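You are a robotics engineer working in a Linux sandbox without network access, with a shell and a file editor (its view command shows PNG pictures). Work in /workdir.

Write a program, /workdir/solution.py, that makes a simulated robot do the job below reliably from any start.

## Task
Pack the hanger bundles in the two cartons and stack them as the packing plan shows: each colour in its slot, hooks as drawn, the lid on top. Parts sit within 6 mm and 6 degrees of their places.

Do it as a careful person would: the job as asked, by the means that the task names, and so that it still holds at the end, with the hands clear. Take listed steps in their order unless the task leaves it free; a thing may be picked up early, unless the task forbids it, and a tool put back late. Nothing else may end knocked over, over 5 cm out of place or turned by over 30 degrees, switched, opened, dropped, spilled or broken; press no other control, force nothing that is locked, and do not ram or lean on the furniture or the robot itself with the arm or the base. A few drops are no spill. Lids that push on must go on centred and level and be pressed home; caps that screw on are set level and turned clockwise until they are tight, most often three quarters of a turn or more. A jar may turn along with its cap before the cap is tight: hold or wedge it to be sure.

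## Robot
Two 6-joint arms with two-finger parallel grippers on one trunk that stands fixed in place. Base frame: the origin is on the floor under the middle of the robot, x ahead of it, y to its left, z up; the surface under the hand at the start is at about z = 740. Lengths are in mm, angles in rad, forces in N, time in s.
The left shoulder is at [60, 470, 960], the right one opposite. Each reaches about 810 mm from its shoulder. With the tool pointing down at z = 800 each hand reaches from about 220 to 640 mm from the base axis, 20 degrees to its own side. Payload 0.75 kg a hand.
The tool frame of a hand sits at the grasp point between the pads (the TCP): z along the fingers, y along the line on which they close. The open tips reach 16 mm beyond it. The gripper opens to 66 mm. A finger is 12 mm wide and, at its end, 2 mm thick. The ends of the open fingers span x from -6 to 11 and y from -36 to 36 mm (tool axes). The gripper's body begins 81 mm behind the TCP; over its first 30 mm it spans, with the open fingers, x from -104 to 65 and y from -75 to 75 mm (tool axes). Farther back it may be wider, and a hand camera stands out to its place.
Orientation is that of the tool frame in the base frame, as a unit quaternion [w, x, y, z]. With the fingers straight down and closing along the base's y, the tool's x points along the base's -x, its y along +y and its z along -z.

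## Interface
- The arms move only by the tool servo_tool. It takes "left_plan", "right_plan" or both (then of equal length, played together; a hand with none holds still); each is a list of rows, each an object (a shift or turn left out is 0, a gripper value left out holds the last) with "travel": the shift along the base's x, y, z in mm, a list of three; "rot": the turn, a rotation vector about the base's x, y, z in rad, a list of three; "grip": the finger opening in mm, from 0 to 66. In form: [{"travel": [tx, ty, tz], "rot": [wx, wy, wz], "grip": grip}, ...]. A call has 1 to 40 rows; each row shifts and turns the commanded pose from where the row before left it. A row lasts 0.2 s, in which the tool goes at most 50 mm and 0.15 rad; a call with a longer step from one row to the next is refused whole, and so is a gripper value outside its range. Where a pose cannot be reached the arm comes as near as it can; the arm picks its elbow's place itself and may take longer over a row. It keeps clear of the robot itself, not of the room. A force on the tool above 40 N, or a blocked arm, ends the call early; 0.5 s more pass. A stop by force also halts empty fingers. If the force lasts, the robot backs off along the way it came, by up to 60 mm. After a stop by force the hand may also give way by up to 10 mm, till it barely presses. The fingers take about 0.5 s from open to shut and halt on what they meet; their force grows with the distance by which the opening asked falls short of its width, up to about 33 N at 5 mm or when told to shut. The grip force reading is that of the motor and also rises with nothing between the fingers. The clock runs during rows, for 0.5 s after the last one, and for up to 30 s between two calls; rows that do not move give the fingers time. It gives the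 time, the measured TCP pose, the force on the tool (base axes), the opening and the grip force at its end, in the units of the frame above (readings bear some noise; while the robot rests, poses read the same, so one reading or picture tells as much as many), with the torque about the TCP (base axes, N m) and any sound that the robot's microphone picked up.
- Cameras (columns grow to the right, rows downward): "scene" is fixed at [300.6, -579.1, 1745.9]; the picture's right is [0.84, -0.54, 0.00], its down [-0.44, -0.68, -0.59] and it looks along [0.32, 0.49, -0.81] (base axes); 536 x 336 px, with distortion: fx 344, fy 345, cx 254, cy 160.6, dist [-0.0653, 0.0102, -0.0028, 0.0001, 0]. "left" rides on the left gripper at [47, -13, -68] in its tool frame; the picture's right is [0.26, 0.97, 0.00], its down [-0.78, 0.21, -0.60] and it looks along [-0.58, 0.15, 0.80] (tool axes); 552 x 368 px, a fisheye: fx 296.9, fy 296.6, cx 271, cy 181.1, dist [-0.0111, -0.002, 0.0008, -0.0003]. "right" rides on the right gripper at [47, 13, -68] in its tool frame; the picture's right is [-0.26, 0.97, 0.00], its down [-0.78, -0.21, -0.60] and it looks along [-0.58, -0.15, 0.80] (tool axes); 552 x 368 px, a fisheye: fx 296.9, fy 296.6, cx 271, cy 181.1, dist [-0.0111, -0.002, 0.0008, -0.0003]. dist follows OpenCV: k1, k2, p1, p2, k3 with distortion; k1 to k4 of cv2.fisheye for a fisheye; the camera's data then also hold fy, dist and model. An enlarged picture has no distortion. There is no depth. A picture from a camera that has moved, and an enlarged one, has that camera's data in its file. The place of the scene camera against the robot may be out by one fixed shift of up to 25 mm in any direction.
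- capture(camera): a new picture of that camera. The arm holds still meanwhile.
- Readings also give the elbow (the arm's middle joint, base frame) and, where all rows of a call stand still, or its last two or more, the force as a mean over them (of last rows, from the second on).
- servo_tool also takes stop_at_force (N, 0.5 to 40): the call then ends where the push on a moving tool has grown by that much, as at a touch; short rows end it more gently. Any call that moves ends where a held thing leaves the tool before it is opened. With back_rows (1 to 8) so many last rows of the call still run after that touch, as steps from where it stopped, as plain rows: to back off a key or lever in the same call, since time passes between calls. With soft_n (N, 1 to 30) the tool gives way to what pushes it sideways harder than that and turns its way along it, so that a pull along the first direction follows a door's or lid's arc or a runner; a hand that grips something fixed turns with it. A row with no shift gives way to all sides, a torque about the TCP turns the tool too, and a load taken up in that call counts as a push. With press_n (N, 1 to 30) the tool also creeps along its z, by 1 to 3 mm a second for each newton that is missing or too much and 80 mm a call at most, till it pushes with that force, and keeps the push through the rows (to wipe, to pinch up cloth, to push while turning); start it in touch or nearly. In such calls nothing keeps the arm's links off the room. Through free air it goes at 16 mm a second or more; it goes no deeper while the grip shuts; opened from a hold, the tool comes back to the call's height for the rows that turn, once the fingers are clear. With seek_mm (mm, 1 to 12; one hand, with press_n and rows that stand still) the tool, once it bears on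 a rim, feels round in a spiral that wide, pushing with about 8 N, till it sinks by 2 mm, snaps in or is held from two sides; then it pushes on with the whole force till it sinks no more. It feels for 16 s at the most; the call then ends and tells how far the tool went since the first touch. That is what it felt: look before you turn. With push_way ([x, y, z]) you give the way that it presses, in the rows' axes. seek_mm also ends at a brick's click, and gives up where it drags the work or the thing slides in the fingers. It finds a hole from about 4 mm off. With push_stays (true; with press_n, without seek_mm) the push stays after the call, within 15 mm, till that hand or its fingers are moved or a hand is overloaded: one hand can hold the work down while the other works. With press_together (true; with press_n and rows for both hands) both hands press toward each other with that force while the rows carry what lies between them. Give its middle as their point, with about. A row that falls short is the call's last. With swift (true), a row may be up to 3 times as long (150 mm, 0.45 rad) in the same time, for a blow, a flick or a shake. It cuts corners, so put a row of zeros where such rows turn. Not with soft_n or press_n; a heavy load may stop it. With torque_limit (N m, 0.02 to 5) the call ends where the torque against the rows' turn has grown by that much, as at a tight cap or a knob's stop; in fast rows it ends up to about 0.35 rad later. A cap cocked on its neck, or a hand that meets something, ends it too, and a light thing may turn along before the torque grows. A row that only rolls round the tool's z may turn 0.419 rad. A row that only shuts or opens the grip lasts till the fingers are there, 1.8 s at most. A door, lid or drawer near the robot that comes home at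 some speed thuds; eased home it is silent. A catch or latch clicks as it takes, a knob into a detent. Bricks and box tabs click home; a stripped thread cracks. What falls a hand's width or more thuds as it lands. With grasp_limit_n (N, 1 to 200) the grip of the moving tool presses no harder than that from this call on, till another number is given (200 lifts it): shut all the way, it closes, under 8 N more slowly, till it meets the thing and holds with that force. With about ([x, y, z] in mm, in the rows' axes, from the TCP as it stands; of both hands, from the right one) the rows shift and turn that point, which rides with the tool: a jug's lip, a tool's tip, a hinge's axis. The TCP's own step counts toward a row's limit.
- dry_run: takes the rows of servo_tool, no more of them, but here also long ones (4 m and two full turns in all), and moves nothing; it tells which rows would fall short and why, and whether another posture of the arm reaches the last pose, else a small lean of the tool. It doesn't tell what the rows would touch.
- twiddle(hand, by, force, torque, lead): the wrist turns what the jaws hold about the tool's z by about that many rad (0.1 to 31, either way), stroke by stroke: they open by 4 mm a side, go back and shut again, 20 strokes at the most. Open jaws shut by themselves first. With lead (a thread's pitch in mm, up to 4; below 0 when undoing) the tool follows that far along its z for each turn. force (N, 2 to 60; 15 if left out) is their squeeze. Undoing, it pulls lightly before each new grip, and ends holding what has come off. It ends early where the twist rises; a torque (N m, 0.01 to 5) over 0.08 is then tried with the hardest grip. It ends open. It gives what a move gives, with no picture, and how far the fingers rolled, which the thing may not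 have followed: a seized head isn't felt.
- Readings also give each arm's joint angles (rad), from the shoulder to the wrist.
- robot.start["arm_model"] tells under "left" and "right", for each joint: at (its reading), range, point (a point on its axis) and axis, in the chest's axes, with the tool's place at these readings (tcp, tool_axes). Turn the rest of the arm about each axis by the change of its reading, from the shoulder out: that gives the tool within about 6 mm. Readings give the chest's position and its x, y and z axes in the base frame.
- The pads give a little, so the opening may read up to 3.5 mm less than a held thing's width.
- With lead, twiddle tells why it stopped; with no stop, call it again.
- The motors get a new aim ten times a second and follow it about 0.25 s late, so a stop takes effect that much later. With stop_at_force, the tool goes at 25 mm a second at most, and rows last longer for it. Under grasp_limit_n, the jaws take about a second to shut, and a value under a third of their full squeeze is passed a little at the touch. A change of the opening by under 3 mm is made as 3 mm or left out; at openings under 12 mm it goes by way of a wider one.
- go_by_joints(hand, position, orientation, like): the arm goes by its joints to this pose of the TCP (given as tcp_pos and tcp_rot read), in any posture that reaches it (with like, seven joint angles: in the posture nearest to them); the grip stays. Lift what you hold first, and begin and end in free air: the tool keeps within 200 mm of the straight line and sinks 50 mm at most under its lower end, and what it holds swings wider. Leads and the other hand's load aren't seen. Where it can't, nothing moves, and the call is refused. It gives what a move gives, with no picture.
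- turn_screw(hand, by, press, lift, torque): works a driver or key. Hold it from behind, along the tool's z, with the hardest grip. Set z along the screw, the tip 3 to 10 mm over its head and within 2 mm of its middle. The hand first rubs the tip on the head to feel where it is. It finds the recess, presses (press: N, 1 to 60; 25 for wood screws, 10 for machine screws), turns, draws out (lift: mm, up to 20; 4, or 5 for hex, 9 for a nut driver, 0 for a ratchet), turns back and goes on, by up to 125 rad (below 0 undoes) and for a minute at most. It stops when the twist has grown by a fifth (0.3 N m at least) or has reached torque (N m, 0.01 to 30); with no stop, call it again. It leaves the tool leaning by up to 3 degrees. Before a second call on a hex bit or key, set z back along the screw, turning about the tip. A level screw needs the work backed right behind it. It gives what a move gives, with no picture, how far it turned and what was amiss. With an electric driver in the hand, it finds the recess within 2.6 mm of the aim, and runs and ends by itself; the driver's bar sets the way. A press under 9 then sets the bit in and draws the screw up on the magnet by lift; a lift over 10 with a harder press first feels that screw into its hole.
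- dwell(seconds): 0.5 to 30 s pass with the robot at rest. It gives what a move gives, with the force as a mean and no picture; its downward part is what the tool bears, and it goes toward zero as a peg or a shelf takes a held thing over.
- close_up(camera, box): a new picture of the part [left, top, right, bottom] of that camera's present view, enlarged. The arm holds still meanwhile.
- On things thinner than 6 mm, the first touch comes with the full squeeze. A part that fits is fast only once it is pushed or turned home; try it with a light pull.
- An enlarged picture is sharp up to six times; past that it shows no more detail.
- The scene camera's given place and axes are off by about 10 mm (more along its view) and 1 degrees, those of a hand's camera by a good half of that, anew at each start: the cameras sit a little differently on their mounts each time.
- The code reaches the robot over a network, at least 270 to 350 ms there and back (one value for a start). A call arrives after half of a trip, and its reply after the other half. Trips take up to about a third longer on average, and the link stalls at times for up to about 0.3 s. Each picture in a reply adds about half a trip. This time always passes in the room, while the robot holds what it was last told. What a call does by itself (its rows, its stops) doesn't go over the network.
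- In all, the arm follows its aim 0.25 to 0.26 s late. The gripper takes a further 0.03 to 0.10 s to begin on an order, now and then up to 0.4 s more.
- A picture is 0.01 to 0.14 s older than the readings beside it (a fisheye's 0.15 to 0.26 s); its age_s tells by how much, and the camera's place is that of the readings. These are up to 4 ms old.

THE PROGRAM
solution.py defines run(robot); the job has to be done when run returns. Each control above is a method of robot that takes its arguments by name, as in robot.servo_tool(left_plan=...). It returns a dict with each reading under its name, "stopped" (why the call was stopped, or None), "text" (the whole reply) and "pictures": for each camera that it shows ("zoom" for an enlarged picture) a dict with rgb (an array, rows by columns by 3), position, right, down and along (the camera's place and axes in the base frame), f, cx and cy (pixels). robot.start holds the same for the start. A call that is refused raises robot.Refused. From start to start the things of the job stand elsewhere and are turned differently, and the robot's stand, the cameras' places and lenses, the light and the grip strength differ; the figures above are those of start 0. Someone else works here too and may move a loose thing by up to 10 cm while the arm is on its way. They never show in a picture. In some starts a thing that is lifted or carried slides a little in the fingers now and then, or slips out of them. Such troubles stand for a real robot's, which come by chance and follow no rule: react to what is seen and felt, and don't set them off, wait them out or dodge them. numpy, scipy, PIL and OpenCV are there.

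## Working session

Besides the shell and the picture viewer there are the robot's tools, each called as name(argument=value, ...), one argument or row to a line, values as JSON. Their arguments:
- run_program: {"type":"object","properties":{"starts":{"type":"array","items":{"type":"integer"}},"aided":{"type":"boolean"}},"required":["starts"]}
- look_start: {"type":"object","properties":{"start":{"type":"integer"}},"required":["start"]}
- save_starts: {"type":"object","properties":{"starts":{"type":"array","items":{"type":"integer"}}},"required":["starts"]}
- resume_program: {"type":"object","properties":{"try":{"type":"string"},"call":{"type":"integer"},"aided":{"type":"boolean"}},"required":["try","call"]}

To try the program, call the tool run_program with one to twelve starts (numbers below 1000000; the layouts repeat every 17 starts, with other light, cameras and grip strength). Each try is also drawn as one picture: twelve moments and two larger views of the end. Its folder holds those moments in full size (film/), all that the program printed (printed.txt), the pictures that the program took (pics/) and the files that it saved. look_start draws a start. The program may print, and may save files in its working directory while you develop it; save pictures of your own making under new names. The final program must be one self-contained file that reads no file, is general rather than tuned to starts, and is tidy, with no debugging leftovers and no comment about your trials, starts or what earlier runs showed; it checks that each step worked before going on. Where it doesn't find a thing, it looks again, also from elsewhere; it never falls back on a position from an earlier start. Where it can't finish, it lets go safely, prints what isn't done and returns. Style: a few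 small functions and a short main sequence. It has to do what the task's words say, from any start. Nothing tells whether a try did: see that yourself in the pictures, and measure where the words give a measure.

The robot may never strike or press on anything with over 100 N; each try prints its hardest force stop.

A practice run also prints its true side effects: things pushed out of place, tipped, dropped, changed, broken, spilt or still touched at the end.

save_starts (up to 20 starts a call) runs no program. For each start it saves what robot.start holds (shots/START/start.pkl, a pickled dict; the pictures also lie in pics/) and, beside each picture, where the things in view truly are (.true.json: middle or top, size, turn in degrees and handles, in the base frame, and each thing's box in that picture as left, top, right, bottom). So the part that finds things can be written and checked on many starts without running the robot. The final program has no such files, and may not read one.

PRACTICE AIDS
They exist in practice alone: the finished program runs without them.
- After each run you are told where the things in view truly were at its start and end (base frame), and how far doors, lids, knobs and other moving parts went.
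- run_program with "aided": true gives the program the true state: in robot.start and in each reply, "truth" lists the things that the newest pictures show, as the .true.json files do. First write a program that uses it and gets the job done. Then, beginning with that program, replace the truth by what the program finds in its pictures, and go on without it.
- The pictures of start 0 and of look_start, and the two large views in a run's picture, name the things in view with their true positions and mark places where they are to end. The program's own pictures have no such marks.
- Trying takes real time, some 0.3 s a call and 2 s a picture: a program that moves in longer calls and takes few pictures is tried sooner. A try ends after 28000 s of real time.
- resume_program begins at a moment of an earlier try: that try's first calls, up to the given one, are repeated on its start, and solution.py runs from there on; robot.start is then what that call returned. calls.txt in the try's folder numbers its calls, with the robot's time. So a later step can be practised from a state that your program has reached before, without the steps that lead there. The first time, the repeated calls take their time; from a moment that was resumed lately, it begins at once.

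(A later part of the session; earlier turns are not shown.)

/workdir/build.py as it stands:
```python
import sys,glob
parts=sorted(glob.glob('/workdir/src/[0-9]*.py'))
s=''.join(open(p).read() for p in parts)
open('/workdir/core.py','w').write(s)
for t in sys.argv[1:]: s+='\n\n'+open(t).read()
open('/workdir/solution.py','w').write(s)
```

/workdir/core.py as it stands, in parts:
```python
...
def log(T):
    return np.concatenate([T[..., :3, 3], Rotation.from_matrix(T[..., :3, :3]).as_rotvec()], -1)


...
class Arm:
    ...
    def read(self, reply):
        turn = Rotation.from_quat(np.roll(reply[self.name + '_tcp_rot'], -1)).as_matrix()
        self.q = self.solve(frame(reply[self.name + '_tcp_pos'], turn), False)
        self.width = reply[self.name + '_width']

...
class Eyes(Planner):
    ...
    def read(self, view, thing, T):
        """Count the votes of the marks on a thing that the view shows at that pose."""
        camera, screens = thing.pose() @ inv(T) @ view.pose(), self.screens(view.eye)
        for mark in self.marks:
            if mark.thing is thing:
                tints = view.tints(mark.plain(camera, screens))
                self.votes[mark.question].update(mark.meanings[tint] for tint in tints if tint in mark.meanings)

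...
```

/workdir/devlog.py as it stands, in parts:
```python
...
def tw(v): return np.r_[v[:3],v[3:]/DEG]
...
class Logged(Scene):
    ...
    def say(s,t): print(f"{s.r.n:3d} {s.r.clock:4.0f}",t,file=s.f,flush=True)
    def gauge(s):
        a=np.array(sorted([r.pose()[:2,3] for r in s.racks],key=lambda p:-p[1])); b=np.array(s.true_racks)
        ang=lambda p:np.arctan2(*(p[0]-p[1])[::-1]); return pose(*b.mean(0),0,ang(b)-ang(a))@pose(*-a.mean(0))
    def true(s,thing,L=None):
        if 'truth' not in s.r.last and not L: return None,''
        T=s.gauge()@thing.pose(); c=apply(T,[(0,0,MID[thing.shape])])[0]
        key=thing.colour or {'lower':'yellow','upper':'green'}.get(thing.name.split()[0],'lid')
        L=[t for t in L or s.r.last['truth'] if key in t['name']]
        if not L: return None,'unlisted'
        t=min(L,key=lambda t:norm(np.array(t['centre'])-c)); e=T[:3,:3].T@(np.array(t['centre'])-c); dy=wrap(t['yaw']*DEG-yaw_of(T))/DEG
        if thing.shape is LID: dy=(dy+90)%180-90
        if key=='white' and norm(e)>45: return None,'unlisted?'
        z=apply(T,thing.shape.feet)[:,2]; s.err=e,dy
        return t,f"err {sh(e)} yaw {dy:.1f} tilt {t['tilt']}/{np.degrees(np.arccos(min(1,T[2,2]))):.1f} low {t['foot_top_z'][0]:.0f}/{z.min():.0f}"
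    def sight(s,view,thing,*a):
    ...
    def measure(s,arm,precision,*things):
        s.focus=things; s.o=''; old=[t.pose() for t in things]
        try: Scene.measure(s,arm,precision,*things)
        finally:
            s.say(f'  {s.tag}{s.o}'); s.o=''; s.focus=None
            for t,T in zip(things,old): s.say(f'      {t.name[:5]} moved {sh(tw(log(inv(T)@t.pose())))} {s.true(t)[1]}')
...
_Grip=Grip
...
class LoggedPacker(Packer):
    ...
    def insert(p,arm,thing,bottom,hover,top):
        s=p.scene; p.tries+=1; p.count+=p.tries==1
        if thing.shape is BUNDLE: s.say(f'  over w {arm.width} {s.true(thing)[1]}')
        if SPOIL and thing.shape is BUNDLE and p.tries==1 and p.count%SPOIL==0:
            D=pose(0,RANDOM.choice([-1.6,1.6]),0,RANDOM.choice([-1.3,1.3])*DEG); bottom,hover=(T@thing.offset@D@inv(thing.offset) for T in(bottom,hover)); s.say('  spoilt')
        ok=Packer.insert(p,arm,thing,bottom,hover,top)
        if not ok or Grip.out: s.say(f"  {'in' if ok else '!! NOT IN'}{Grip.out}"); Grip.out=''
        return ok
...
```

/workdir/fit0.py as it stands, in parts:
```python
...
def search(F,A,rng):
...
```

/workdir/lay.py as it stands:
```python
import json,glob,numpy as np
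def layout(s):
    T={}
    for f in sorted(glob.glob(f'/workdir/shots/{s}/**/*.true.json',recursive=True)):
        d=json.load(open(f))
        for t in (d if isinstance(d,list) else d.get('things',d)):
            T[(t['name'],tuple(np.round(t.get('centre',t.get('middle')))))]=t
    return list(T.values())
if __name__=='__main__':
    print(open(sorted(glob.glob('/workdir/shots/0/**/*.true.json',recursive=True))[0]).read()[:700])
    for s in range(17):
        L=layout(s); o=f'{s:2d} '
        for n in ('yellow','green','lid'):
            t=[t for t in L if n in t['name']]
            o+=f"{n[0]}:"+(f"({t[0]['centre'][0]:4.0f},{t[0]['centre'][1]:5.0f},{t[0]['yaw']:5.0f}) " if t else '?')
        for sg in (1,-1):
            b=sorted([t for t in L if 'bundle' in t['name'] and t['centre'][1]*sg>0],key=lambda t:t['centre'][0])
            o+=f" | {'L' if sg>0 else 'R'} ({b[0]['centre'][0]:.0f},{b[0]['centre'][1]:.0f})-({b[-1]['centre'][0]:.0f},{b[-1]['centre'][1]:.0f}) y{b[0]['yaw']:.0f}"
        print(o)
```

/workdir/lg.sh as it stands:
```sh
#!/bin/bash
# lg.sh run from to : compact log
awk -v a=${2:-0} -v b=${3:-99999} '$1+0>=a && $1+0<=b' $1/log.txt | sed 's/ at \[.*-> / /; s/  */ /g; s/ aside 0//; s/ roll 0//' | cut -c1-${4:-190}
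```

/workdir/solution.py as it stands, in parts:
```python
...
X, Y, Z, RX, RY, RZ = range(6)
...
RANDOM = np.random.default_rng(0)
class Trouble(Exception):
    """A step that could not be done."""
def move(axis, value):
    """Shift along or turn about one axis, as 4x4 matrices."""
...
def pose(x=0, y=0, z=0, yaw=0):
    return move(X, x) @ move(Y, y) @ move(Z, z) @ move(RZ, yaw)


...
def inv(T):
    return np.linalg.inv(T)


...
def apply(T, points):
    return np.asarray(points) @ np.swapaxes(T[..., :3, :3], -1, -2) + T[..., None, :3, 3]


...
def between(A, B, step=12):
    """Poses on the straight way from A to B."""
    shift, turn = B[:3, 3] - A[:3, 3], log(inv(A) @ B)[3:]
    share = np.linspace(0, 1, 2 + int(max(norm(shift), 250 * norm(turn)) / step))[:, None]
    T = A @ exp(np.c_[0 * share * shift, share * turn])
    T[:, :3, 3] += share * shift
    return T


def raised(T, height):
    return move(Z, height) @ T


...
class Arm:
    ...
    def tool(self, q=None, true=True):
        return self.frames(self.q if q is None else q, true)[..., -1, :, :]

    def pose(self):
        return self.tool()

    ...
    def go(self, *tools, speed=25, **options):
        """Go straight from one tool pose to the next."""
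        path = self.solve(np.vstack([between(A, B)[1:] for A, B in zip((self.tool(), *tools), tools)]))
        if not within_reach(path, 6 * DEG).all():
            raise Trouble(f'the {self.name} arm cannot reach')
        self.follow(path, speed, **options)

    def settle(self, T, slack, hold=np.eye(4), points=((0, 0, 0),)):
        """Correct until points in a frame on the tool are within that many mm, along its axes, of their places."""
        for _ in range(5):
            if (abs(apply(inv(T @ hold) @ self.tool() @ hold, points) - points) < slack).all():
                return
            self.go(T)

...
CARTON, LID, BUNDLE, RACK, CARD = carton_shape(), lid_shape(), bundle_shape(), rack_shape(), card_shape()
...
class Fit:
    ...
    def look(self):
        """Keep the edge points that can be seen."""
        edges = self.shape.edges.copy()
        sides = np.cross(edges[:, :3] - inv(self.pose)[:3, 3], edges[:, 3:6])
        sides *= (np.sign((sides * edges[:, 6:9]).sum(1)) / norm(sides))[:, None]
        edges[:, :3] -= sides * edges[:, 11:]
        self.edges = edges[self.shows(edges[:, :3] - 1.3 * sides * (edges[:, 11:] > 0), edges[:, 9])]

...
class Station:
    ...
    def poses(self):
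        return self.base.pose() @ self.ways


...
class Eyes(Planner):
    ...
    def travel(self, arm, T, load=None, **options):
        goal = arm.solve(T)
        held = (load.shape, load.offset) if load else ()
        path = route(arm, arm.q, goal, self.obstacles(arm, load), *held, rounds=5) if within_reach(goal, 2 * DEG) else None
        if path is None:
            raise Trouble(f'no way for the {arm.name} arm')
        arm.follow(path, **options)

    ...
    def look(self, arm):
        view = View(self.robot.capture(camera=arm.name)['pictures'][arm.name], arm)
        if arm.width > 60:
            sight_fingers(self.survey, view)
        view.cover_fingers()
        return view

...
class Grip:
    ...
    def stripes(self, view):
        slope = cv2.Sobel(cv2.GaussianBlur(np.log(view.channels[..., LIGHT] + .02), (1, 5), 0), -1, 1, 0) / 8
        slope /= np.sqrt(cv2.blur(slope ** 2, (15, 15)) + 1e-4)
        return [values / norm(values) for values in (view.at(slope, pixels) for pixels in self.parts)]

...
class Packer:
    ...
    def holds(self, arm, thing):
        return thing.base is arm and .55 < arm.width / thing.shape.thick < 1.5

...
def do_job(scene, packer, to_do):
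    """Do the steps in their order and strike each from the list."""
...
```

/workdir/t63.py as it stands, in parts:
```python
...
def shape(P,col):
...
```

```bash
cd /workdir; for s in 53:131 54:115 52:134 56:176; do r=${s%:*}; n=${s#*:}; echo "== $r"; ./lg.sh runs/023_start$r $((n-22)) $((n+2)) 165 | grep -v "|" | tail -8; done; grep -H STANDS runs/023_start{55,56,75}/log.txt | cut -c1-200
```

```text
== 53
114 258 gold bundle: right tilt 28 GOAL [355. 44. 791. 91.]
124 273 lower moved [-1.3 -0.1 -0.1 -0.0 -0.0 -0.1] err [0.8 -0.7 0.0] yaw 0.4 tilt 0/0.0 low 740/740
124 273 over w 13.7 err [0.6 -0.2 0.5] yaw -0.3 tilt 1/0.1 low 911/910
129 286 wiggled() to [0.8 -0.3 3.0 -0.1 -0.3 -0.2] f [-3.8, -4.5, -5.2] err [1.9 -1.8 1.5] yaw -0.4 tilt 3/0.4 low 799/804
130 288 down19 from [0.8 0.6 3.5] to [0.5 -2.0 3.5 -0.1 -0.4 -0.1] w 13.3 f [1.6, 1.0, 6.1] err [6.3 -1.1 3.0] yaw -0.4 tilt 9/0.4 low 778/794
131 288 in 62/69 90/94 86/93 67/76(w13.3)
133 288 lower moved [3.7 -1.0 -0.3 0.0 0.0 0.5] err [4.2 -1.6 0.3] yaw -0.0 tilt 0/0.1 low 740/740
133 288 !! SHOVED
== 54
 98 217 lower moved [-1.4 1.6 0.1 0.0 -0.0 -0.4] err [-2.3 -0.7 -0.1] yaw 0.1 tilt 0/0.0 low 740/740
 98 217 gold bundle: right tilt 20 GOAL [385. -1. 791. 90.]
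109 241 lower moved [-1.4 -0.6 -0.2 0.0 0.0 -0.2] err [-0.3 0.2 0.1] yaw 0.3 tilt 0/0.0 low 740/740
109 241 over w 13.7 err [-0.6 -0.6 0.5] yaw 0.0 tilt 0/0.3 low 910/910
113 254 wiggled() to [1.2 -1.0 5.9 -0.3 -0.4 -0.4] f [-4.5, -5.3, -2.9] err [0.3 0.0 -0.3] yaw -0.3 tilt 1/0.5 low 804/806
114 255 down19 from [1.2 1.6 6.5] to [1.0 -1.5 1.3 -0.1 -0.1 -0.1] w 13.3 f [1.1, 0.8, 4.9] err [9.2 -2.2 2.3] yaw -0.6 tilt 11/0.2 low 772/792
115 255 !! SLID 76/55 75/92 66/96 !63/-50(w13.3) err [9.2 -2.2 2.3] yaw -0.6 tilt 11/0.2 low 771/792
115 255 !! NOT IN
== 52
116 280 after 2 calls err [0.5 -1.9 0.4] yaw -0.2 tilt 0/0.0 low 753/753
116 280 blue bundle: right tilt 10 GOAL [400. -65. 791. -90.]
128 296 lower moved [0.1 -0.2 0.0 -0.0 -0.0 0.0] err [-0.9 -0.5 -0.1] yaw -0.2 tilt 0/0.0 low 740/740
128 296 over w 13.6 err [-0.7 -0.5 1.3] yaw -0.5 tilt 1/0.1 low 909/908
133 310 wiggled() to [-1.9 2.3 6.4 0.3 0.6 -0.1] f [1.6, 1.2, 1.4] err [0.6 0.7 0.1] yaw -0.2 tilt 1/0.6 low 808/807
134 312 !! STANDS19 from [1.9 2.4 7.1] to [-4.3 7.8 12.3 1.3 1.1 -0.4] w 12.9 f [4.3, 2.0, 17.7] err [1.3 -1.5 4.2] yaw 0.1 tilt 0/1.7 low 807/802
134 312 !! NOT IN 77/97 88/96 80/97
== 56
157 346 after 2 calls err [2.2 0.2 0.5] yaw 0.1 tilt 0/0.0 low 753/753
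157 346 pink bundle: right tilt 0 GOAL [356. -88. 791. -89.]
169 362 lower moved [0.2 0.5 -0.1 -0.0 -0.0 -0.0] err [-0.8 0.6 0.1] yaw 0.1 tilt 0/0.0 low 740/740
169 362 over w 13.8 err [0.4 -0.3 0.3] yaw -0.0 tilt 0/0.2 low 911/911
174 376 wiggled() to [-3.8 1.9 5.1 0.6 0.7 0.4] f [5.5, 9.0, 6.2] err [1.6 -0.1 0.5] yaw -0.3 tilt 2/0.9 low 803/805
175 377 down19 from [3.8 2.4 6.1] to [-1.7 -0.8 -1.8 -0.2 0.3 -0.0] w 13.5 f [0.5, 3.9, 1.6] err [3.9 -0.3 0.4] yaw 0.1 tilt 4/0.4 low 781/789
176 377 !! SLID 83/78 92/95 93/98 !73/34(w13.5) err [3.9 -0.3 0.4] yaw 0.1 tilt 4/0.4 low 781/789
176 377 !! NOT IN
runs/023_start55/log.txt:192  431   !! STANDS19 from [3.7 4.5 9.1] to [-5.4 4.5 15.3 1.0 1.5 -0.2] w 13.2 f [4.9, 2.2, 12.8] err [2.0 -0.2 1.3] yaw 1.0 tilt 1/1.8 low 807/804
runs/023_start56/log.txt:117  271   !! STANDS19 from [1.0 2.2 6.5] to [-4.6 3.1 9.4 0.8 1.2 0.1] w 13.0 f [4.2, 3.7, 18.4] err [2.8 -0.7 7.3] yaw 0.0 tilt 1/1.4 low 807/799
runs/023_start56/log.txt:132  304   !! STANDS19 from [2.3 2.5 7.0] to [-3.8 7.7 14.9 1.4 1.0 0.1] w 13.0 f [4.2, 1.3, 22.5] err [1.8 -1.7 1.4] yaw 1.0 tilt 0/1.7 low 807/805
runs/023_start75/log.txt:404  771   !! STANDS19 from [1.7 1.0 6.3] to [-3.3 -1.3 13.3 -0.2 1.6 0.2] w 13.9 f [0.3, 2.4, 14.5] err [-1.1 -1.0 0.3] yaw 1.3 tilt 3/1.6 low 943/946
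```

```bash
cd /workdir; cat t55.py | cut -c1-250
```

```text
import re,glob,sys,numpy as np,pickle
from collections import defaultdict
np.set_printoptions(precision=1,suppress=True,linewidth=200)
rows=[]
for d in sorted(glob.glob(sys.argv[1] if len(sys.argv)>1 else 'runs/021_*')):
    L=open(d+'/log.txt').read().split('\n'); cur=None; e=0; goal=False
    for i,l in enumerate(L):
        if re.search(r'^ *\d+ +\d+ [a-z]',l) and '->' in l: goal='bundle' in l and 'GOAL' in l; who=' '.join(l.split(':')[1].split()[:3])+' '+l.split()[2]
        if 'ASIDE' in l: goal=False
        if m:=re.search(r'TRIAL sway (\S+) err (\S+)',l): e=float(m[2])
        if m:=re.search(r'over w .*tilt (\d+)/(\S+) low (\d+)/(\d+)',l): t0=int(m[3])-int(m[4])
        if (m:=re.search(r'wiggled\((.*?),?\) to \[(.*?)\] f \[(.*?)\] (.*)',l)) and goal:
            k=re.search(r'(down19|STANDS19) from \[(.*?)\] to \[(.*?)\] w (\S+) f \[(.*?)\](.*)',L[i+1]); tr=lambda s:re.search(r'err \[(.*?)\] yaw (\S+) tilt (\d+)/(\S+) low (\d+)/(\d+)',s)
            if k and tr(k[6]) and tr(m[4]):
                a,b=tr(m[4]),tr(k[6])
                rows.append(dict(d=d,n=int(L[i+1].split()[0]),sway=float(m[1] or 2),e=e,who=who,w=np.array(m[2].split(),float),b=np.array(k[3].split(),float),stands=k[1][0]=='S',tw=int(a[3]),tb=int(b[3]),lw=int(a[5])-int(a[6])-t0,lb=int(b[5])-int(b[6
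            e=0
pickle.dump(rows,open('/tmp/rows.pkl','wb'))
C=defaultdict(lambda:[0,0,0])
for r in rows:
    r['bad']=r['stands'] or r['lb']<-4; c=C[r['sway'],abs(r['e'])]; c[0]+=1; c[1]+=r['bad']; c[2]+=(not r['bad']) and not r['res'].startswith('in')
for k in sorted(C): print(k,C[k])
G=np.array([[r['w'][2],r['b'][2],r['b'][2]-r['w'][2]] for r in rows if not r['bad']]); print(G.mean(0),G.std(0),np.sort(G,0)[-6:].T)
if '-v' in sys.argv:
  for r in rows:
    if r['bad'] or not r['res'].startswith('in'): print(r['d'][-2:],r['n'],r['who'],r['sway'],r['e'],'lag',r['w'][2],r['b'][2],'tilt',r['tw'],r['tb'],'low',r['lw'],r['lb'],'BAD'*r['bad'],r['res'][:42])
```

```bash
cd /workdir; python3 t55.py; python3 t55.py 'runs/02[23]_*' -v
```

```text
(1.5, 0.0) [60, 9, 0]
(1.5, 1.5) [94, 18, 8]
(2.0, 0) [63, 8, 2]
(2.5, 0.0) [55, 6, 2]
(2.5, 1.5) [102, 16, 10]
[-0.   0.4  0.4] [2.1 1.7 3.1] [[3.5 3.7 3.8 3.8 4.2 6.7]
 [3.8 4.  4.2 4.3 4.4 4.9]
 [6.4 6.6 7.8 7.8 8.  8.4]]
(2.0, 0) [267, 34, 25]
[0.3 0.4 0.1] [2.  1.6 3. ] [[4.1 4.1 4.5 4.9 5.1 5.6]
 [4.  4.6 4.7 4.9 5.1 5.2]
 [6.2 6.3 7.  7.8 8.5 9.8]]
44 91 right tilt 41 blue 2.0 0 lag -3.9 1.7 tilt 0 0 low 3 4  !! SLID 84/90 77/94 75/95 !14/32(w12.9) er
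45 172 right tilt 28 blue 2.0 0 lag 5.9 11.5 tilt 1 1 low 1 6 BAD !! NOT IN 89/88 86/85 81/96
45 438 left tilt 35 white 2.0 0 lag -0.9 4.0 tilt 0 0 low 0 -1  !! SLID 90/92 77/83 89/88 !84/37 err [-1.5
45 566 left tilt 28 pink 2.0 0 lag 3.3 8.9 tilt 3 5 low -1 -5 BAD !! NOT IN 86/88
46 116 right tilt 35 blue 2.0 0 lag 6.2 14.3 tilt 1 0 low 2 4 BAD !! NOT IN 82/59 84/94 91/95
46 130 right tilt 35 blue 2.0 0 lag -1.5 0.5 tilt 0 1 low 4 4  !! SLID !44/82(w13.1) 92/93 !22/2(w12.8) e
46 145 right tilt 35 blue 2.0 0 lag 5.3 2.7 tilt 2 10 low -1 -19 BAD !! SLID 81/83 93/95 !39/55 err [-8.6 1.4 2
46 253 right tilt 35 blue 2.0 0 lag 5.1 5.0 tilt 1 8 low 0 -13 BAD in 91/89 88/95 91/95 68/66
46 384 right tilt 35 blue 2.0 0 lag 6.8 16.3 tilt 1 0 low 3 5 BAD !! NOT IN 91/91
46 399 right tilt 35 blue 2.0 0 lag 6.1 5.8 tilt 1 8 low -1 -15 BAD !! NOT IN 78/87 90/97
46 551 right tilt 28 gold 2.0 0 lag 3.8 12.0 tilt 2 2 low -4 -1 BAD !! NOT IN 89/88 66/84 82/97
46 693 left tilt 28 gold 2.0 0 lag 4.3 5.4 tilt 2 6 low -4 -8 BAD !! SLID 82/61 85/72 !2/-22(w12.9) err [1.9
46 709 left tilt 28 gold 2.0 0 lag 6.0 8.8 tilt 2 5 low 4 -5 BAD !! NOT IN 80/66 84/90
46 723 left tilt 28 gold 2.0 0 lag 5.0 7.0 tilt 2 6 low 1 -8 BAD !! NOT IN !48/-31 89/80
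46 805 left tilt 20 gold 2.0 0 lag 4.5 12.1 tilt 2 3 low -3 -4 BAD !! NOT IN 85/91
46 820 left tilt 20 gold 2.0 0 lag 3.0 6.2 tilt 3 4 low -4 -4 BAD !! NOT IN 79/62 91/95
47 143 right tilt 41 blue 2.0 0 lag 4.3 1.1 tilt 2 10 low -1 -18 BAD !! SLID 97/92 66/79 83/96 !65/49(w13.9) er
48 403 left tilt 35 gold 2.0 0 lag 3.9 9.3 tilt 1 4 low 0 -7 BAD !! NOT IN 88/66 90/84
49 447 left tilt 28 blue 2.0 0 lag 5.3 9.8 tilt 2 5 low -3 -8 BAD !! NOT IN 95/96 94/96
50 179 right tilt 28 pink 2.0 0 lag 6.7 12.9 tilt 2 2 low -1 4 BAD !! NOT IN 86/97 87/98
50 192 right tilt 28 pink 2.0 0 lag 5.9 5.9 tilt 2 8 low -2 -16 BAD !! NOT IN !47/-43(w13.0) 98/96
50 451 right tilt 20 gold 2.0 0 lag 3.7 9.3 tilt 1 4 low 1 -2 BAD !! NOT IN 92/96
50 563 left tilt 35 blue 2.0 0 lag 6.2 7.2 tilt 2 6 low 1 -6 BAD !! NOT IN 94/90 93/94
50 605 left tilt 35 gold 2.0 0 lag 3.8 5.4 tilt 3 6 low -6 -8 BAD !! SLID 82/53 84/67 !-3/59(w13.0) err [2.6
50 624 left tilt 35 gold 2.0 0 lag 5.6 8.2 tilt 2 4 low 1 -3 BAD !! NOT IN !83/44 82/68
50 700 left tilt 28 gold 2.0 0 lag 2.6 7.4 tilt 3 4 low -6 -4 BAD !! NOT IN !54/49 85/81
58 128 right tilt 35 gold 2.0 0 lag 5.2 5.2 tilt 1 8 low -2 -15 BAD !! SLID 81/94 77/64 87/89 !45/-35(w13.4) e
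58 388 right tilt 41 pink 2.0 0 lag 2.7 3.5 tilt 1 0 low -2 0  !! SLID 77/92 75/89 97/98 !80/44 err [0.8 
58 401 right tilt 41 pink 2.0 0 lag -0.5 3.5 tilt 1 0 low -2 1  !! SLID 89/87 95/97 !71/14 err [-1.4 0.5 -
58 416 right tilt 41 pink 2.0 0 lag 0.4 3.8 tilt 1 1 low 0 2  !! SLID 90/92 97/98 !71/-0 err [-0.7 0.7 -
58 837 right tilt 35 white 2.0 0 lag 0.8 3.2 tilt 1 0 low -1 0  !! SLID 92/98 88/96 98/99 !72/-16 err [0.3
58 850 right tilt 35 white 2.0 0 lag 0.8 3.3 tilt 0 1 low 1 1  !! SLID 85/89 99/99 !68/29 err [-0.6 0.3 0
58 864 right tilt 35 white 2.0 0 lag -0.8 3.6 tilt 1 0 low 0 2  !! SLID 80/83 94/97 !70/-25 err [-1.6 0.8 
58 972 right tilt 35 white 2.0 0 lag -5.2 4.6 tilt 0 0 low 1 1  !! SLID 84/92 87/98 !70/22 err [3.3 -1.4 -
58 987 right tilt 35 white 2.0 0 lag -0.7 5.2 tilt 0 1 low 1 1  !! SLID 83/88 86/97 !68/-27 err [0.9 -0.1 
58 1002 right tilt 35 white 2.0 0 lag -1.2 5.7 tilt 1 1 low 0 1 BAD !! NOT IN 83/87 82/98
58 1051 right tilt 35 white 2.0 0 lag 4.3 37.2 tilt 1 7 low -1 -8 BAD !! NOT IN 83/92 96/97
58 1134 right tilt 35 white 2.0 0 lag 2.0 2.5 tilt 0 1 low 0 1  !! SLID 82/96 85/95 98/99 !78/32 err [-1.3
52 134 right tilt 10 blue 2.0 0 lag 6.4 12.3 tilt 1 0 low 0 4 BAD !! NOT IN 77/97 88/96 80/97
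52 254 right tilt 0 gold 2.0 0 lag 3.2 -2.0 tilt 1 0 low -1 -1  !! SLID 80/60 75/91 86/96 !71/45 err [1.1 
52 295 right tilt 0 gold 2.0 0 lag -1.1 -0.8 tilt 1 1 low 0 1  !! SLID 86/67 82/95 83/95 !67/17 err [-0.4
52 314 right tilt 0 gold 2.0 0 lag -3.0 -1.7 tilt 1 1 low 0 0  !! SLID 69/82 80/73 !63/-48 err [0.7 0.8 -
52 372 right tilt 0 gold 2.0 0 lag -1.7 -0.8 tilt 0 0 low 0 0  !! SLID 87/97 73/93 83/93 !80/-3 err [2.0 
52 394 right tilt 0 gold 2.0 0 lag -0.2 0.7 tilt 1 1 low -5 -4  !! SLID 75/88 81/92 !80/49 err [1.5 -0.3 4
53 130 right tilt 28 gold 2.0 0 lag 3.0 3.5 tilt 3 9 low -6 -17 BAD in 62/69 90/94 86/93 67/76(w13.3)
53 360 left tilt 35 white 2.0 0 lag -0.5 -1.5 tilt 0 0 low 3 2  !! SLID 94/87 75/75 94/86 !87/21 err [-0.7
53 375 left tilt 35 white 2.0 0 lag 3.0 -2.1 tilt 1 0 low -1 -1  !! SLID !90/39 96/74 !79/33 err [-2.7 -0.3
53 412 left tilt 28 pink 2.0 0 lag 0.7 -2.4 tilt 0 1 low 2 1  !! SLID 88/69 78/78 96/96 !95/36 err [-0.7
53 428 left tilt 28 pink 2.0 0 lag 0.5 0.7 tilt 0 1 low 0 -1  !! SLID 94/69 95/94 !92/28 err [0.5 0.5 -2
54 114 right tilt 20 gold 2.0 0 lag 5.9 1.3 tilt 1 11 low -2 -20 BAD !! SLID 76/55 75/92 66/96 !63/-50(w13.3) e
54 462 left tilt 28 gold 2.0 0 lag 1.4 0.5 tilt 1 1 low 0 -2  !! SLID 81/76 !80/37 err [-2.2 -0.2 -1.2] 
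55 192 right tilt 35 pink 2.0 0 lag 7.8 15.3 tilt 1 1 low 1 4 BAD !! NOT IN 72/92 68/96
55 388 left tilt 41 white 2.0 0 lag 0.4 0.0 tilt 0 0 low 2 2  !! SLID 87/91 94/94 !49/88 err [-0.9 0.5 1
55 404 left tilt 41 white 2.0 0 lag 1.4 -0.4 tilt 0 0 low 1 1  !! SLID 61/84 87/94 !45/84 err [-1.1 0.3 0
56 117 right tilt 0 blue 2.0 0 lag 6.1 9.4 tilt 1 1 low 0 7 BAD !! NOT IN 95/95 95/97 93/99
56 132 right tilt 0 blue 2.0 0 lag 6.2 14.9 tilt 2 0 low 2 4 BAD !! NOT IN !-5/77(w12.7) 86/99
56 175 right tilt 0 pink 2.0 0 lag 5.1 -1.8 tilt 2 4 low -2 -8 BAD !! SLID 83/78 92/95 93/98 !73/34(w13.5) er
56 193 right tilt 0 pink 2.0 0 lag -2.8 -2.1 tilt 0 1 low 3 2  !! SLID 88/92 90/97 !80/-55 err [-0.7 0.8 
75 404 right tilt 46 pink 2.0 0 lag 5.5 13.3 tilt 2 3 low -3 -3 BAD !! NOT IN 92/85 77/89 85/96
```

```bash
cd /workdir; cat > t75.py <<'EOF'
import re,glob,sys,numpy as np
np.set_printoptions(precision=1,suppress=True,linewidth=200)
for d in sorted(glob.glob('runs/01[2-9]_*')+glob.glob('runs/02[2-9]_*')):
    try: L=open(d+'/log.txt').read().split('\n')
    except: continue
    goal=False; first=False; res=''; wig=False
    for i,l in enumerate(L):
        if re.search(r'^ *\d+ +\d+ [a-z]',l) and '->' in l: goal=first='bundle' in l and 'GOAL' in l
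        if 'spoilt' in l: first=False
        if 'wiggled' in l: wig=True
        if first and (k:=re.search(r'(down\d*|STANDS\d*) from \[(.*?)\] to \[(.*?)\](.*)',l)) and not k[1].endswith('50'):
            t=re.search(r'tilt (\d+)/',k[4]); first=False
            res+='S' if k[1][0]=='S' else '?' if not t else 'T' if int(t[1])>=4 else '.'
    print(d,'wiggle' if wig else '      ',res)
EOF
python3 t75.py
```

```text
runs/012_start17        
runs/012_start18        
runs/012_start19        
runs/012_start20        
runs/013_start4        
runs/014_start21        
runs/014_start22        
runs/014_start23        
runs/014_start25        
runs/014_start26        
runs/014_start27        
runs/014_start28        
runs/014_start29        
runs/015_start17        
runs/015_start18        
runs/015_start19        
runs/015_start20        
runs/016_start30        S......S......
runs/016_start31        ......S......S
runs/016_start32        .S?...........
runs/016_start33        ....S
runs/017_start34        S.S...?....S....
runs/017_start35        .S............
runs/017_start36        
runs/017_start37        TS
runs/018_start12        .S.?......
runs/018_start23        ..........
runs/018_start36        ...S.S....
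runs/018_start37        
runs/019_start12        ......S..........
runs/019_start37        S..?....TS..S..
runs/019_start38        T
runs/019_start39        ....?......S..
runs/019_start40        T.S.......S...
runs/019_start41        ..?....
runs/019_start42        ..?............
runs/019_start43        ..S
runs/022_start44 wiggle ..............
runs/022_start45 wiggle .S...........S...
runs/022_start46 wiggle S.TS...?S...T.S...
runs/022_start47 wiggle .T.......
runs/022_start48 wiggle ..........S....
runs/022_start49 wiggle ..?.........S.
runs/022_start50 wiggle ..S.....S.ST.S...
runs/022_start58 wiggle T..?...............S.....
runs/023_start51 wiggle ....?..........
runs/023_start52 wiggle .S..?...........
runs/023_start53 wiggle .T?...........
runs/023_start54 wiggle T..?...........
runs/023_start55 wiggle ..S...........
runs/023_start56 wiggle .ST...........
runs/023_start64 wiggle .....?..........
runs/023_start75 wiggle ..?......S....
```

```bash
cd /workdir; cat e7.py
```

```text
import sys; sys.path.insert(0,'/workdir')
exec(open('/workdir/devlog.py').read())
class Trial(LoggedPacker):
    k=0; sway=2
    def put(p,arm,thing,station): p.exact=station.base in p.scene.cartons; p.left=5; LoggedPacker.put(p,arm,thing,station)
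    def wiggle(p,arm,thing,hover): return LoggedPacker.wiggle(p,arm,thing,hover,p.sway)
    def insert(p,arm,thing,bottom,hover,top):
        s=p.scene
        while p.exact and thing.shape is BUNDLE and p.left>0:
            p.left-=1; p.k+=1; p.sway=(1.5,2.5)[p.k%2]; e=RANDOM.choice([-1.5,0,1.5]); s.say(f'TRIAL sway {p.sway} err {e}')
            D=thing.offset@pose(0,e)@inv(thing.offset)
            if not LoggedPacker.insert(p,arm,thing,bottom@D,hover@D,top): return False
            arm.go(hover,top)
            if not p.steady(arm,thing): return False
            s.measure(arm,1.3,[c for c in s.cartons if norm((c.pose()-thing.pose())[:2,3])<150][-1]); bottom,hover,top=p.station.poses()@inv(thing.offset)
        p.sway=2; return LoggedPacker.insert(p,arm,thing,bottom,hover,top)
_put=Trial.put
def put(p,arm,thing,station): p.station=station; _put(p,arm,thing,station)
Trial.put=put
def run(robot):
    s=Logged(robot); p=Trial(s)
    try: do_job(s,p,[0]*4); s.park(*s.arms); s.say('DONE'); print('done')
    except Exception as e: s.say(f'TROUBLE {traceback.format_exc()}'); print('TROUBLE',e)
    s.r.capture(camera='scene')
```

```bash
cd /workdir; cat > e8.py <<'EOF'
import sys,json; sys.path.insert(0,'/workdir')
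exec(open('/workdir/devlog.py').read())
def straight(arm,thing,hover): arm.go(raised(hover,-17),speed=9)
def shifted(arm,thing,hover):
    arm.go(*(raised(hover,-np.linspace(5,13,11))@thing.offset@move(Y,2*(-1)**np.arange(11))@inv(thing.offset)),raised(hover,-14),speed=3); arm.go(raised(hover,-17),speed=9)
def wrist(amp,count):
    def f(arm,thing,hover):
        w=apply(inv(thing.offset),[(0,0,-200)])[0]; P=thing.offset@pose(*w)
        arm.go(*(raised(hover,-np.linspace(5,14,count))@P@move(RX,amp/w[2]*(-1)**np.arange(count))@inv(P)),raised(hover,-15),speed=1.7*amp); arm.go(raised(hover,-17),speed=9)
    return f
VARIANTS={'straight':straight,'shift2':shifted,'wrist2.5':wrist(2.5,13),'wrist4':wrist(4,13)}
class Trial(LoggedPacker):
    k=0
    def state(p,thing):
        s=p.scene; t,o=s.true(thing)
        if not t: return None
        T=s.gauge()@thing.pose(); return dict(e=[*s.err[0],s.err[1]],tilt=t['tilt'],low=t['foot_top_z'][0],blow=apply(T,thing.shape.feet)[:,2].min())
    def put(p,arm,thing,station):
        s=p.scene
        if thing.shape is BUNDLE and station.base in s.cartons and not getattr(thing,'tried',0):
            thing.tried=1; s.tag='over'; s.travel(arm,station.poses()[2]@inv(thing.offset),thing); s.measure(arm,1.3,station.base); fresh=True
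            for _ in range(16):
                if not p.holds(arm,thing) or arm.width>p.widest: break
                name=list(VARIANTS)[p.k%len(VARIANTS)]; p.k+=1; e=RANDOM.choice([-2.2,2.2]); D=thing.offset@pose(0,e)@inv(thing.offset)
                bottom,hover,top=station.poses()@inv(thing.offset); hover=hover@D
                if fresh: arm.go(top,raised(hover,30))
                arm.go(hover); arm.settle(hover,(1.5,.9,2.5),thing.offset,thing.shape.feet); view=s.look(arm); g=_Grip(view,thing)
                s.true(station.base); ce=[*s.err[0],s.err[1]]; a=p.state(thing); d0=tw(log(inv(hover@thing.offset)@thing.pose())); t0=s.r.clock
                VARIANTS[name](arm,thing,hover); b=p.state(thing); d1=tw(log(inv(raised(hover,-17)@thing.offset)@thing.pose())); f=s.r.last[arm.name+'_force']; dt=s.r.clock-t0
                v=s.look(arm); corr=[float(x@y) for x,y in zip(g.pattern,g.stripes(v))]
                arm.go(raised(arm.tool(),12),raised(hover,30)); c=p.state(thing); before=station.base.pose()
                fresh=not c or abs(c['e'][0])>2.5 or abs(c['e'][2])>2.5 or c['tilt']>2
                if fresh: arm.go(top)
                s.measure(arm,1.3,*[thing]*int(fresh),station.base)
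                s.say('TRIAL '+json.dumps(dict(name=name,e=e,arm=arm.name,col=thing.colour,tilt=np.degrees(np.arccos(-thing.offset[2,2])),ce=ce,a=a,b=b,c=c,d0=list(d0),d1=list(d1),f=list(f),corr=corr,dt=dt,cm=list(tw(log(inv(before)@station.base.pose())))),default=float))
            arm.go(raised(arm.tool(),max(0,(station.poses()[2]@inv(thing.offset)-arm.tool())[2,3]))); p.located=False; p.grip=None
        LoggedPacker.put(p,arm,thing,station)
    def stack(p,*a): raise Trouble('enough')
def run(robot):
    s=Logged(robot); p=Trial(s)
    try: do_job(s,p,[0]*4)
    except Exception as e: s.say(f'TROUBLE {traceback.format_exc()}'); print('TROUBLE',e)
EOF
python3 build.py e8.py; python3 -c "import ast;ast.parse(open('solution.py').read())"
```

```text
(no output)
```

run_program(
  starts=[46,50,54,56],
  aided=true,
)

```text
start 46: the program ran to its end; ended at 2747 s after 1417 calls; force stops 0; side effects: none; picture: runs/024_start46/film.png
truly, at the start (base frame, mm): yellow banded carton middle [566.0, 101.0, 816.0], turned 80.0 degrees; green banded carton middle [668.0, -238.0, 816.0], turned -60.0 degrees; carton lid middle [606.0, 447.0, 765.0], turned -84.0 degrees; gold hanger bundle middle [346.0, -233.0, 808.0], turned -98.0 degrees; gold hanger bundle middle [328.0, 404.0, 808.0], turned -84.0 degrees; white hanger bundle middle [432.0, -246.0, 808.0], turned -98.0 degrees; white hanger bundle middle [414.0, 413.0, 808.0], turned 96.0 degrees; pink hanger bundle middle [270.0, 397.0, 808.0], turned -84.0 degrees; blue hanger bundle middle [288.0, -225.0, 808.0], turned -98.0 degrees; blue hanger bundle middle [403.0, -242.0, 808.0], turned -98.0 degrees; white hanger bundle middle [357.0, 407.0, 808.0], turned -84.0 degrees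; pink hanger bundle middle [461.0, -250.0, 808.0], turned -98.0 degrees; pink hanger bundle middle [443.0, 416.0, 808.0], turned -84.0 degrees; gold hanger bundle middle [299.0, 401.0, 808.0], turned 96.0 degrees; gold hanger bundle middle [375.0, -237.0, 808.0], turned 82.0 degrees; blue hanger bundle middle [386.0, 410.0, 808.0], turned -84.0 degrees
truly, at the end (base frame, mm): yellow banded carton middle [288.0, 48.0, 816.0], turned -81.0 degrees; green banded carton middle [668.0, -238.0, 816.0], turned -60.0 degrees; carton lid middle [606.0, 447.0, 765.0], turned -84.0 degrees; gold hanger bundle middle [217.0, 33.0, 817.0], turned -81.0 degrees; gold hanger bundle middle [328.0, 404.0, 808.0], turned -84.0 degrees; white hanger bundle middle [287.0, 47.0, 817.0], turned -81.0 degrees; white hanger bundle middle [414.0, 413.0, 808.0], turned 96.0 degrees; pink hanger bundle middle [270.0, 397.0, 808.0], turned -84.0 degrees; blue hanger bundle middle [336.0, 55.0, 817.0], turned -80.0 degrees; blue hanger bundle middle [359.0, 57.0, 817.0], turned -81.0 degrees; white hanger bundle middle [357.0, 407.0, 808.0], turned -84.0 degrees; pink hanger bundle middle [312.0, 53.0, 817.0], turned -80.0 degrees; pink hanger bundle middle [443.0, 416.0, 808.0], turned -84.0 degrees; gold hanger bundle middle [299.0, 401.0, 808.0], turned 96.0 degrees; gold hanger bundle middle [241.0, 37.0, 817.0], turned -81.0 degrees; blue hanger bundle middle [386.0, 410.0, 808.0], turned -84.0 degrees
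the right arm cannot reach: trying again
the blue bundle is not seen where it should be: trying again
the blue bundle is not seen where it should be: trying again
the blue bundle is not seen where it should be: trying again
the blue bundle has slid in the fingers: trying again
the pink bundle is not seen where it should be: trying again
the lower carton is not seen where it should be: trying again
the white bundle has slid in the fingers: trying again
the gold bundle is not seen where it should be: trying again
TROUBLE enough

start 50: the program ran to its end; ended at 2444 s after 1209 calls; force stops 0; side effects: none; picture: runs/024_start50/film.png
truly, at the start (base frame, mm): yellow banded carton middle [517.0, 75.0, 816.0], turned 5.0 degrees; green banded carton middle [775.0, -243.0, 816.0], turned -88.0 degrees; carton lid middle [640.0, 412.0, 765.0], turned -88.0 degrees; gold hanger bundle middle [391.0, -241.0, 808.0], turned -88.0 degrees; gold hanger bundle middle [353.0, 469.0, 808.0], turned -92.0 degrees; white hanger bundle middle [478.0, -238.0, 808.0], turned -88.0 degrees; white hanger bundle middle [439.0, 466.0, 808.0], turned 88.0 degrees; pink hanger bundle middle [295.0, 471.0, 808.0], turned -92.0 degrees; blue hanger bundle middle [333.0, -242.0, 808.0], turned -88.0 degrees; blue hanger bundle middle [449.0, -239.0, 808.0], turned -88.0 degrees; white hanger bundle middle [381.0, 468.0, 808.0], turned -92.0 degrees; pink hanger bundle middle [507.0, -237.0, 808.0], turned -88.0 degrees; pink hanger bundle middle [468.0, 465.0, 808.0], turned -92.0 degrees; gold hanger bundle middle [324.0, 470.0, 808.0], turned 88.0 degrees; gold hanger bundle middle [420.0, -240.0, 808.0], turned 92.0 degrees; blue hanger bundle middle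 [410.0, 467.0, 808.0], turned -92.0 degrees
truly, at the end (base frame, mm): yellow banded carton middle [357.0, 41.0, 816.0], turned -93.0 degrees; green banded carton middle [775.0, -243.0, 816.0], turned -88.0 degrees; carton lid middle [640.0, 412.0, 765.0], turned -88.0 degrees; gold hanger bundle middle [391.0, -241.0, 808.0], turned -88.0 degrees; gold hanger bundle middle [353.0, 469.0, 808.0], turned -92.0 degrees; white hanger bundle middle [478.0, -238.0, 808.0], turned -88.0 degrees; white hanger bundle middle [439.0, 466.0, 808.0], turned 88.0 degrees; pink hanger bundle middle [295.0, 471.0, 808.0], turned -92.0 degrees; blue hanger bundle middle [406.0, 40.0, 817.0], turned -93.0 degrees; blue hanger bundle middle [428.0, 34.0, 817.0], turned -93.0 degrees; white hanger bundle middle [381.0, 468.0, 808.0], turned -92.0 degrees; pink hanger bundle middle [327.0, 33.0, 833.0], turned -77.0 degrees; pink hanger bundle middle [468.0, 465.0, 808.0], turned -92.0 degrees; gold hanger bundle middle [324.0, 470.0, 808.0], turned 88.0 degrees; gold hanger bundle middle [420.0, -240.0, 808.0], turned 92.0 degrees; blue hanger bundle middle [410.0, 467.0, 808.0], turned -92.0 degrees
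the pink bundle is not seen where it should be: trying again
TROUBLE cannot make out the pink bundle

start 54: the program ran to its end; ended at 2275 s after 1190 calls; force stops 0; side effects: none; picture: runs/024_start54/film.png
truly, at the start (base frame, mm): yellow banded carton middle [456.0, 11.0, 816.0], turned -171.0 degrees; green banded carton middle [615.0, -340.0, 816.0], turned -103.0 degrees; carton lid middle [605.0, 307.0, 765.0], turned -96.0 degrees; gold hanger bundle middle [320.0, -321.0, 808.0], turned -85.0 degrees; gold hanger bundle middle [318.0, 327.0, 808.0], turned -100.0 degrees; white hanger bundle middle [407.0, -313.0, 808.0], turned -85.0 degrees; white hanger bundle middle [404.0, 311.0, 808.0], turned 80.0 degrees; pink hanger bundle middle [261.0, 337.0, 808.0], turned -100.0 degrees; blue hanger bundle middle [262.0, -326.0, 808.0], turned -85.0 degrees; blue hanger bundle middle [378.0, -316.0, 808.0], turned -85.0 degrees; white hanger bundle middle [347.0, 321.0, 808.0], turned -100.0 degrees; pink hanger bundle middle [436.0, -310.0, 808.0], turned -85.0 degrees; pink hanger bundle middle [432.0, 306.0, 808.0], turned -100.0 degrees; gold hanger bundle middle [290.0, 332.0, 808.0], turned 80.0 degrees; gold hanger bundle middle [349.0, -318.0, 808.0], turned 95.0 degrees; blue hanger bundle middle [375.0, 316.0, 808.0], turned -100.0 degrees
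truly, at the end (base frame, mm): yellow banded carton middle [309.0, 12.0, 816.0], turned 89.0 degrees; green banded carton middle [615.0, -340.0, 816.0], turned -103.0 degrees; carton lid middle [605.0, 307.0, 765.0], turned -96.0 degrees; gold hanger bundle middle [382.0, 11.0, 817.0], turned 89.0 degrees; gold hanger bundle middle [318.0, 327.0, 808.0], turned -100.0 degrees; white hanger bundle middle [309.0, 10.0, 817.0], turned 89.0 degrees; white hanger bundle middle [404.0, 311.0, 808.0], turned 80.0 degrees; pink hanger bundle middle [261.0, 337.0, 808.0], turned -100.0 degrees; blue hanger bundle middle [260.0, 10.0, 817.0], turned 89.0 degrees; blue hanger bundle middle [236.0, 14.0, 817.0], turned 90.0 degrees; white hanger bundle middle [347.0, 321.0, 808.0], turned -100.0 degrees; pink hanger bundle middle [285.0, 8.0, 817.0], turned 89.0 degrees; pink hanger bundle middle [432.0, 306.0, 808.0], turned -100.0 degrees; gold hanger bundle middle [290.0, 332.0, 808.0], turned 80.0 degrees; gold hanger bundle middle [357.0, 12.0, 817.0], turned 89.0 degrees; blue hanger bundle middle [375.0, 316.0, 808.0], turned -100.0 degrees
the gold bundle is not seen where it should be: trying again
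the gold bundle is not seen where it should be: trying again
the blue bundle has slid in the fingers: trying again
TROUBLE enough

start 56: the program ran to its end; ended at 2902 s after 1517 calls; force stops 0; side effects: none; picture: runs/024_start56/film.png
truly, at the start (base frame, mm): yellow banded carton middle [484.0, -94.0, 816.0], turned -21.0 degrees; green banded carton middle [687.0, -405.0, 816.0], turned 172.0 degrees; carton lid middle [586.0, 222.0, 765.0], turned -87.0 degrees; gold hanger bundle middle [369.0, -380.0, 808.0], turned -89.0 degrees; gold hanger bundle middle [327.0, 204.0, 808.0], turned -89.0 degrees; white hanger bundle middle [456.0, -379.0, 808.0], turned -89.0 degrees; white hanger bundle middle [414.0, 205.0, 808.0], turned 91.0 degrees; pink hanger bundle middle [269.0, 203.0, 808.0], turned -89.0 degrees; blue hanger bundle middle [311.0, -381.0, 808.0], turned -89.0 degrees; blue hanger bundle middle [427.0, -380.0, 808.0], turned -89.0 degrees; white hanger bundle middle [356.0, 204.0, 808.0], turned -89.0 degrees; pink hanger bundle middle [485.0, -379.0, 808.0], turned -89.0 degrees; pink hanger bundle middle [443.0, 205.0, 808.0], turned -89.0 degrees; gold hanger bundle middle [298.0, 203.0, 808.0], turned 91.0 degrees; gold hanger bundle middle [398.0, -380.0, 808.0], turned 91.0 degrees; blue hanger bundle middle [385.0, 204.0, 808.0], turned -89.0 degrees
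truly, at the end (base frame, mm): yellow banded carton middle [320.0, -94.0, 816.0], turned -89.0 degrees; green banded carton middle [687.0, -405.0, 816.0], turned 172.0 degrees; carton lid middle [586.0, 222.0, 765.0], turned -87.0 degrees; gold hanger bundle middle [248.0, -96.0, 817.0], turned -89.0 degrees; gold hanger bundle middle [327.0, 204.0, 808.0], turned -89.0 degrees; white hanger bundle middle [320.0, -94.0, 817.0], turned -88.0 degrees; white hanger bundle middle [414.0, 205.0, 808.0], turned 91.0 degrees; pink hanger bundle middle [269.0, 203.0, 808.0], turned -89.0 degrees; blue hanger bundle middle [368.0, -93.0, 817.0], turned -89.0 degrees; blue hanger bundle middle [392.0, -93.0, 817.0], turned -89.0 degrees; white hanger bundle middle [356.0, 204.0, 808.0], turned -89.0 degrees; pink hanger bundle middle [344.0, -96.0, 817.0], turned -89.0 degrees; pink hanger bundle middle [443.0, 205.0, 808.0], turned -89.0 degrees; gold hanger bundle middle [298.0, 203.0, 808.0], turned 91.0 degrees; gold hanger bundle middle [272.0, -96.0, 817.0], turned -89.0 degrees; blue hanger bundle middle [385.0, 204.0, 808.0], turned -89.0 degrees
the blue bundle is not seen where it should be: trying again
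the gold bundle is not seen where it should be: trying again
TROUBLE enough
```

```bash
cd /workdir; cat > t76.py <<'EOF'
import json,glob,sys,numpy as np
from collections import defaultdict
np.set_printoptions(precision=1,suppress=True,linewidth=200)
T=[]
for d in sorted(glob.glob(sys.argv[1])):
    for l in open(d+'/log.txt'):
        if 'TRIAL' in l:
            t=json.loads(l.split('TRIAL ')[1]); t['d']=d[-2:]; t['n']=int(l.split()[0])
            if t['a'] and t['b']: T.append(t)
for t in T:
    a,b=t['a'],t['b']; t['dlow']=(b['low']-b['blow'])-(a['low']-a['blow']); t['dx']=b['e'][0]-a['e'][0]; t['dz']=b['e'][2]-a['e'][2]
    t['mid']=t['d1'][2]+t['dz']+a['e'][2]   # true height of the middle over its target
    t['y']=t['e']+t['d0'][1]+a['e'][1]-t['ce'][1]; t['yaw']=t['d0'][5]+a['e'][3]-t['ce'][3]; t['off']=abs(t['y'])+1.36*abs(t['yaw'])
    t['stood']=t['mid']>5.5 or t['mid']+1.36*b['tilt']>6.8
if __name__=='__main__':
  for name in dict.fromkeys(t['name'] for t in T):
    S=[t for t in T if t['name']==name]; ok=[t for t in S if not t['stood']]
    print(f"{name:9s} n {len(S)} stood {sum(t['stood'] for t in S)}  by off:",[f"{sum(t['stood'] for t in S if lo<=t['off']<hi)}/{sum(lo<=t['off']<hi for t in S)}" for lo,hi in((0,2),(2,3),(3,4),(4,5),(5,20))],'by sign',[sum(t['stood'] for t in S if t['e']*s>0) for s in(-1,1)],'ok lag',np.mean([t['d1'][2] for t in ok]).round(1),np.std([t['d1'][2] for t in ok]).round(1),'false',sum(min(t['corr'])<.5 for t in ok),'cm',np.std([t['cm'][1] for t in S]).round(1),'dt',np.mean([t['dt'] for t in S]).round(1))
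    print('    ',np.histogram([t['mid']+1.36*t['b']['tilt'] for t in S],np.arange(-6,16,1.5))[0])
EOF
python3 t76.py 'runs/024_*'
```

```text
straight  n 59 stood 29  by off: ['3/11', '3/16', '12/19', '7/9', '4/4'] by sign [21, 8] ok lag 0.6 1.2 false 0 cm 0.7 dt 2.1
     [ 0  0  1  2  7  7 11  1  2  0  4 11  7  5]
shift2    n 57 stood 19  by off: ['2/17', '8/16', '5/15', '1/6', '3/3'] by sign [10, 9] ok lag -0.2 1.2 false 2 cm 0.6 dt 8.8
     [ 0  0  0  6 11 13  6  2  0  0  2 11  5  1]
wrist2.5  n 56 stood 10  by off: ['2/18', '3/19', '0/11', '4/7', '1/1'] by sign [5, 5] ok lag -0.1 1.2 false 10 cm 0.7 dt 9.1
     [ 0  0  1  5  9 22  4  4  1  0  3  4  1  2]
wrist4    n 57 stood 8  by off: ['0/15', '2/20', '2/12', '2/8', '2/2'] by sign [3, 5] ok lag -0.4 1.3 false 26 cm 0.8 dt 9.1
     [ 0  1  3  5 14 14  9  3  0  0  1  4  2  1]
```

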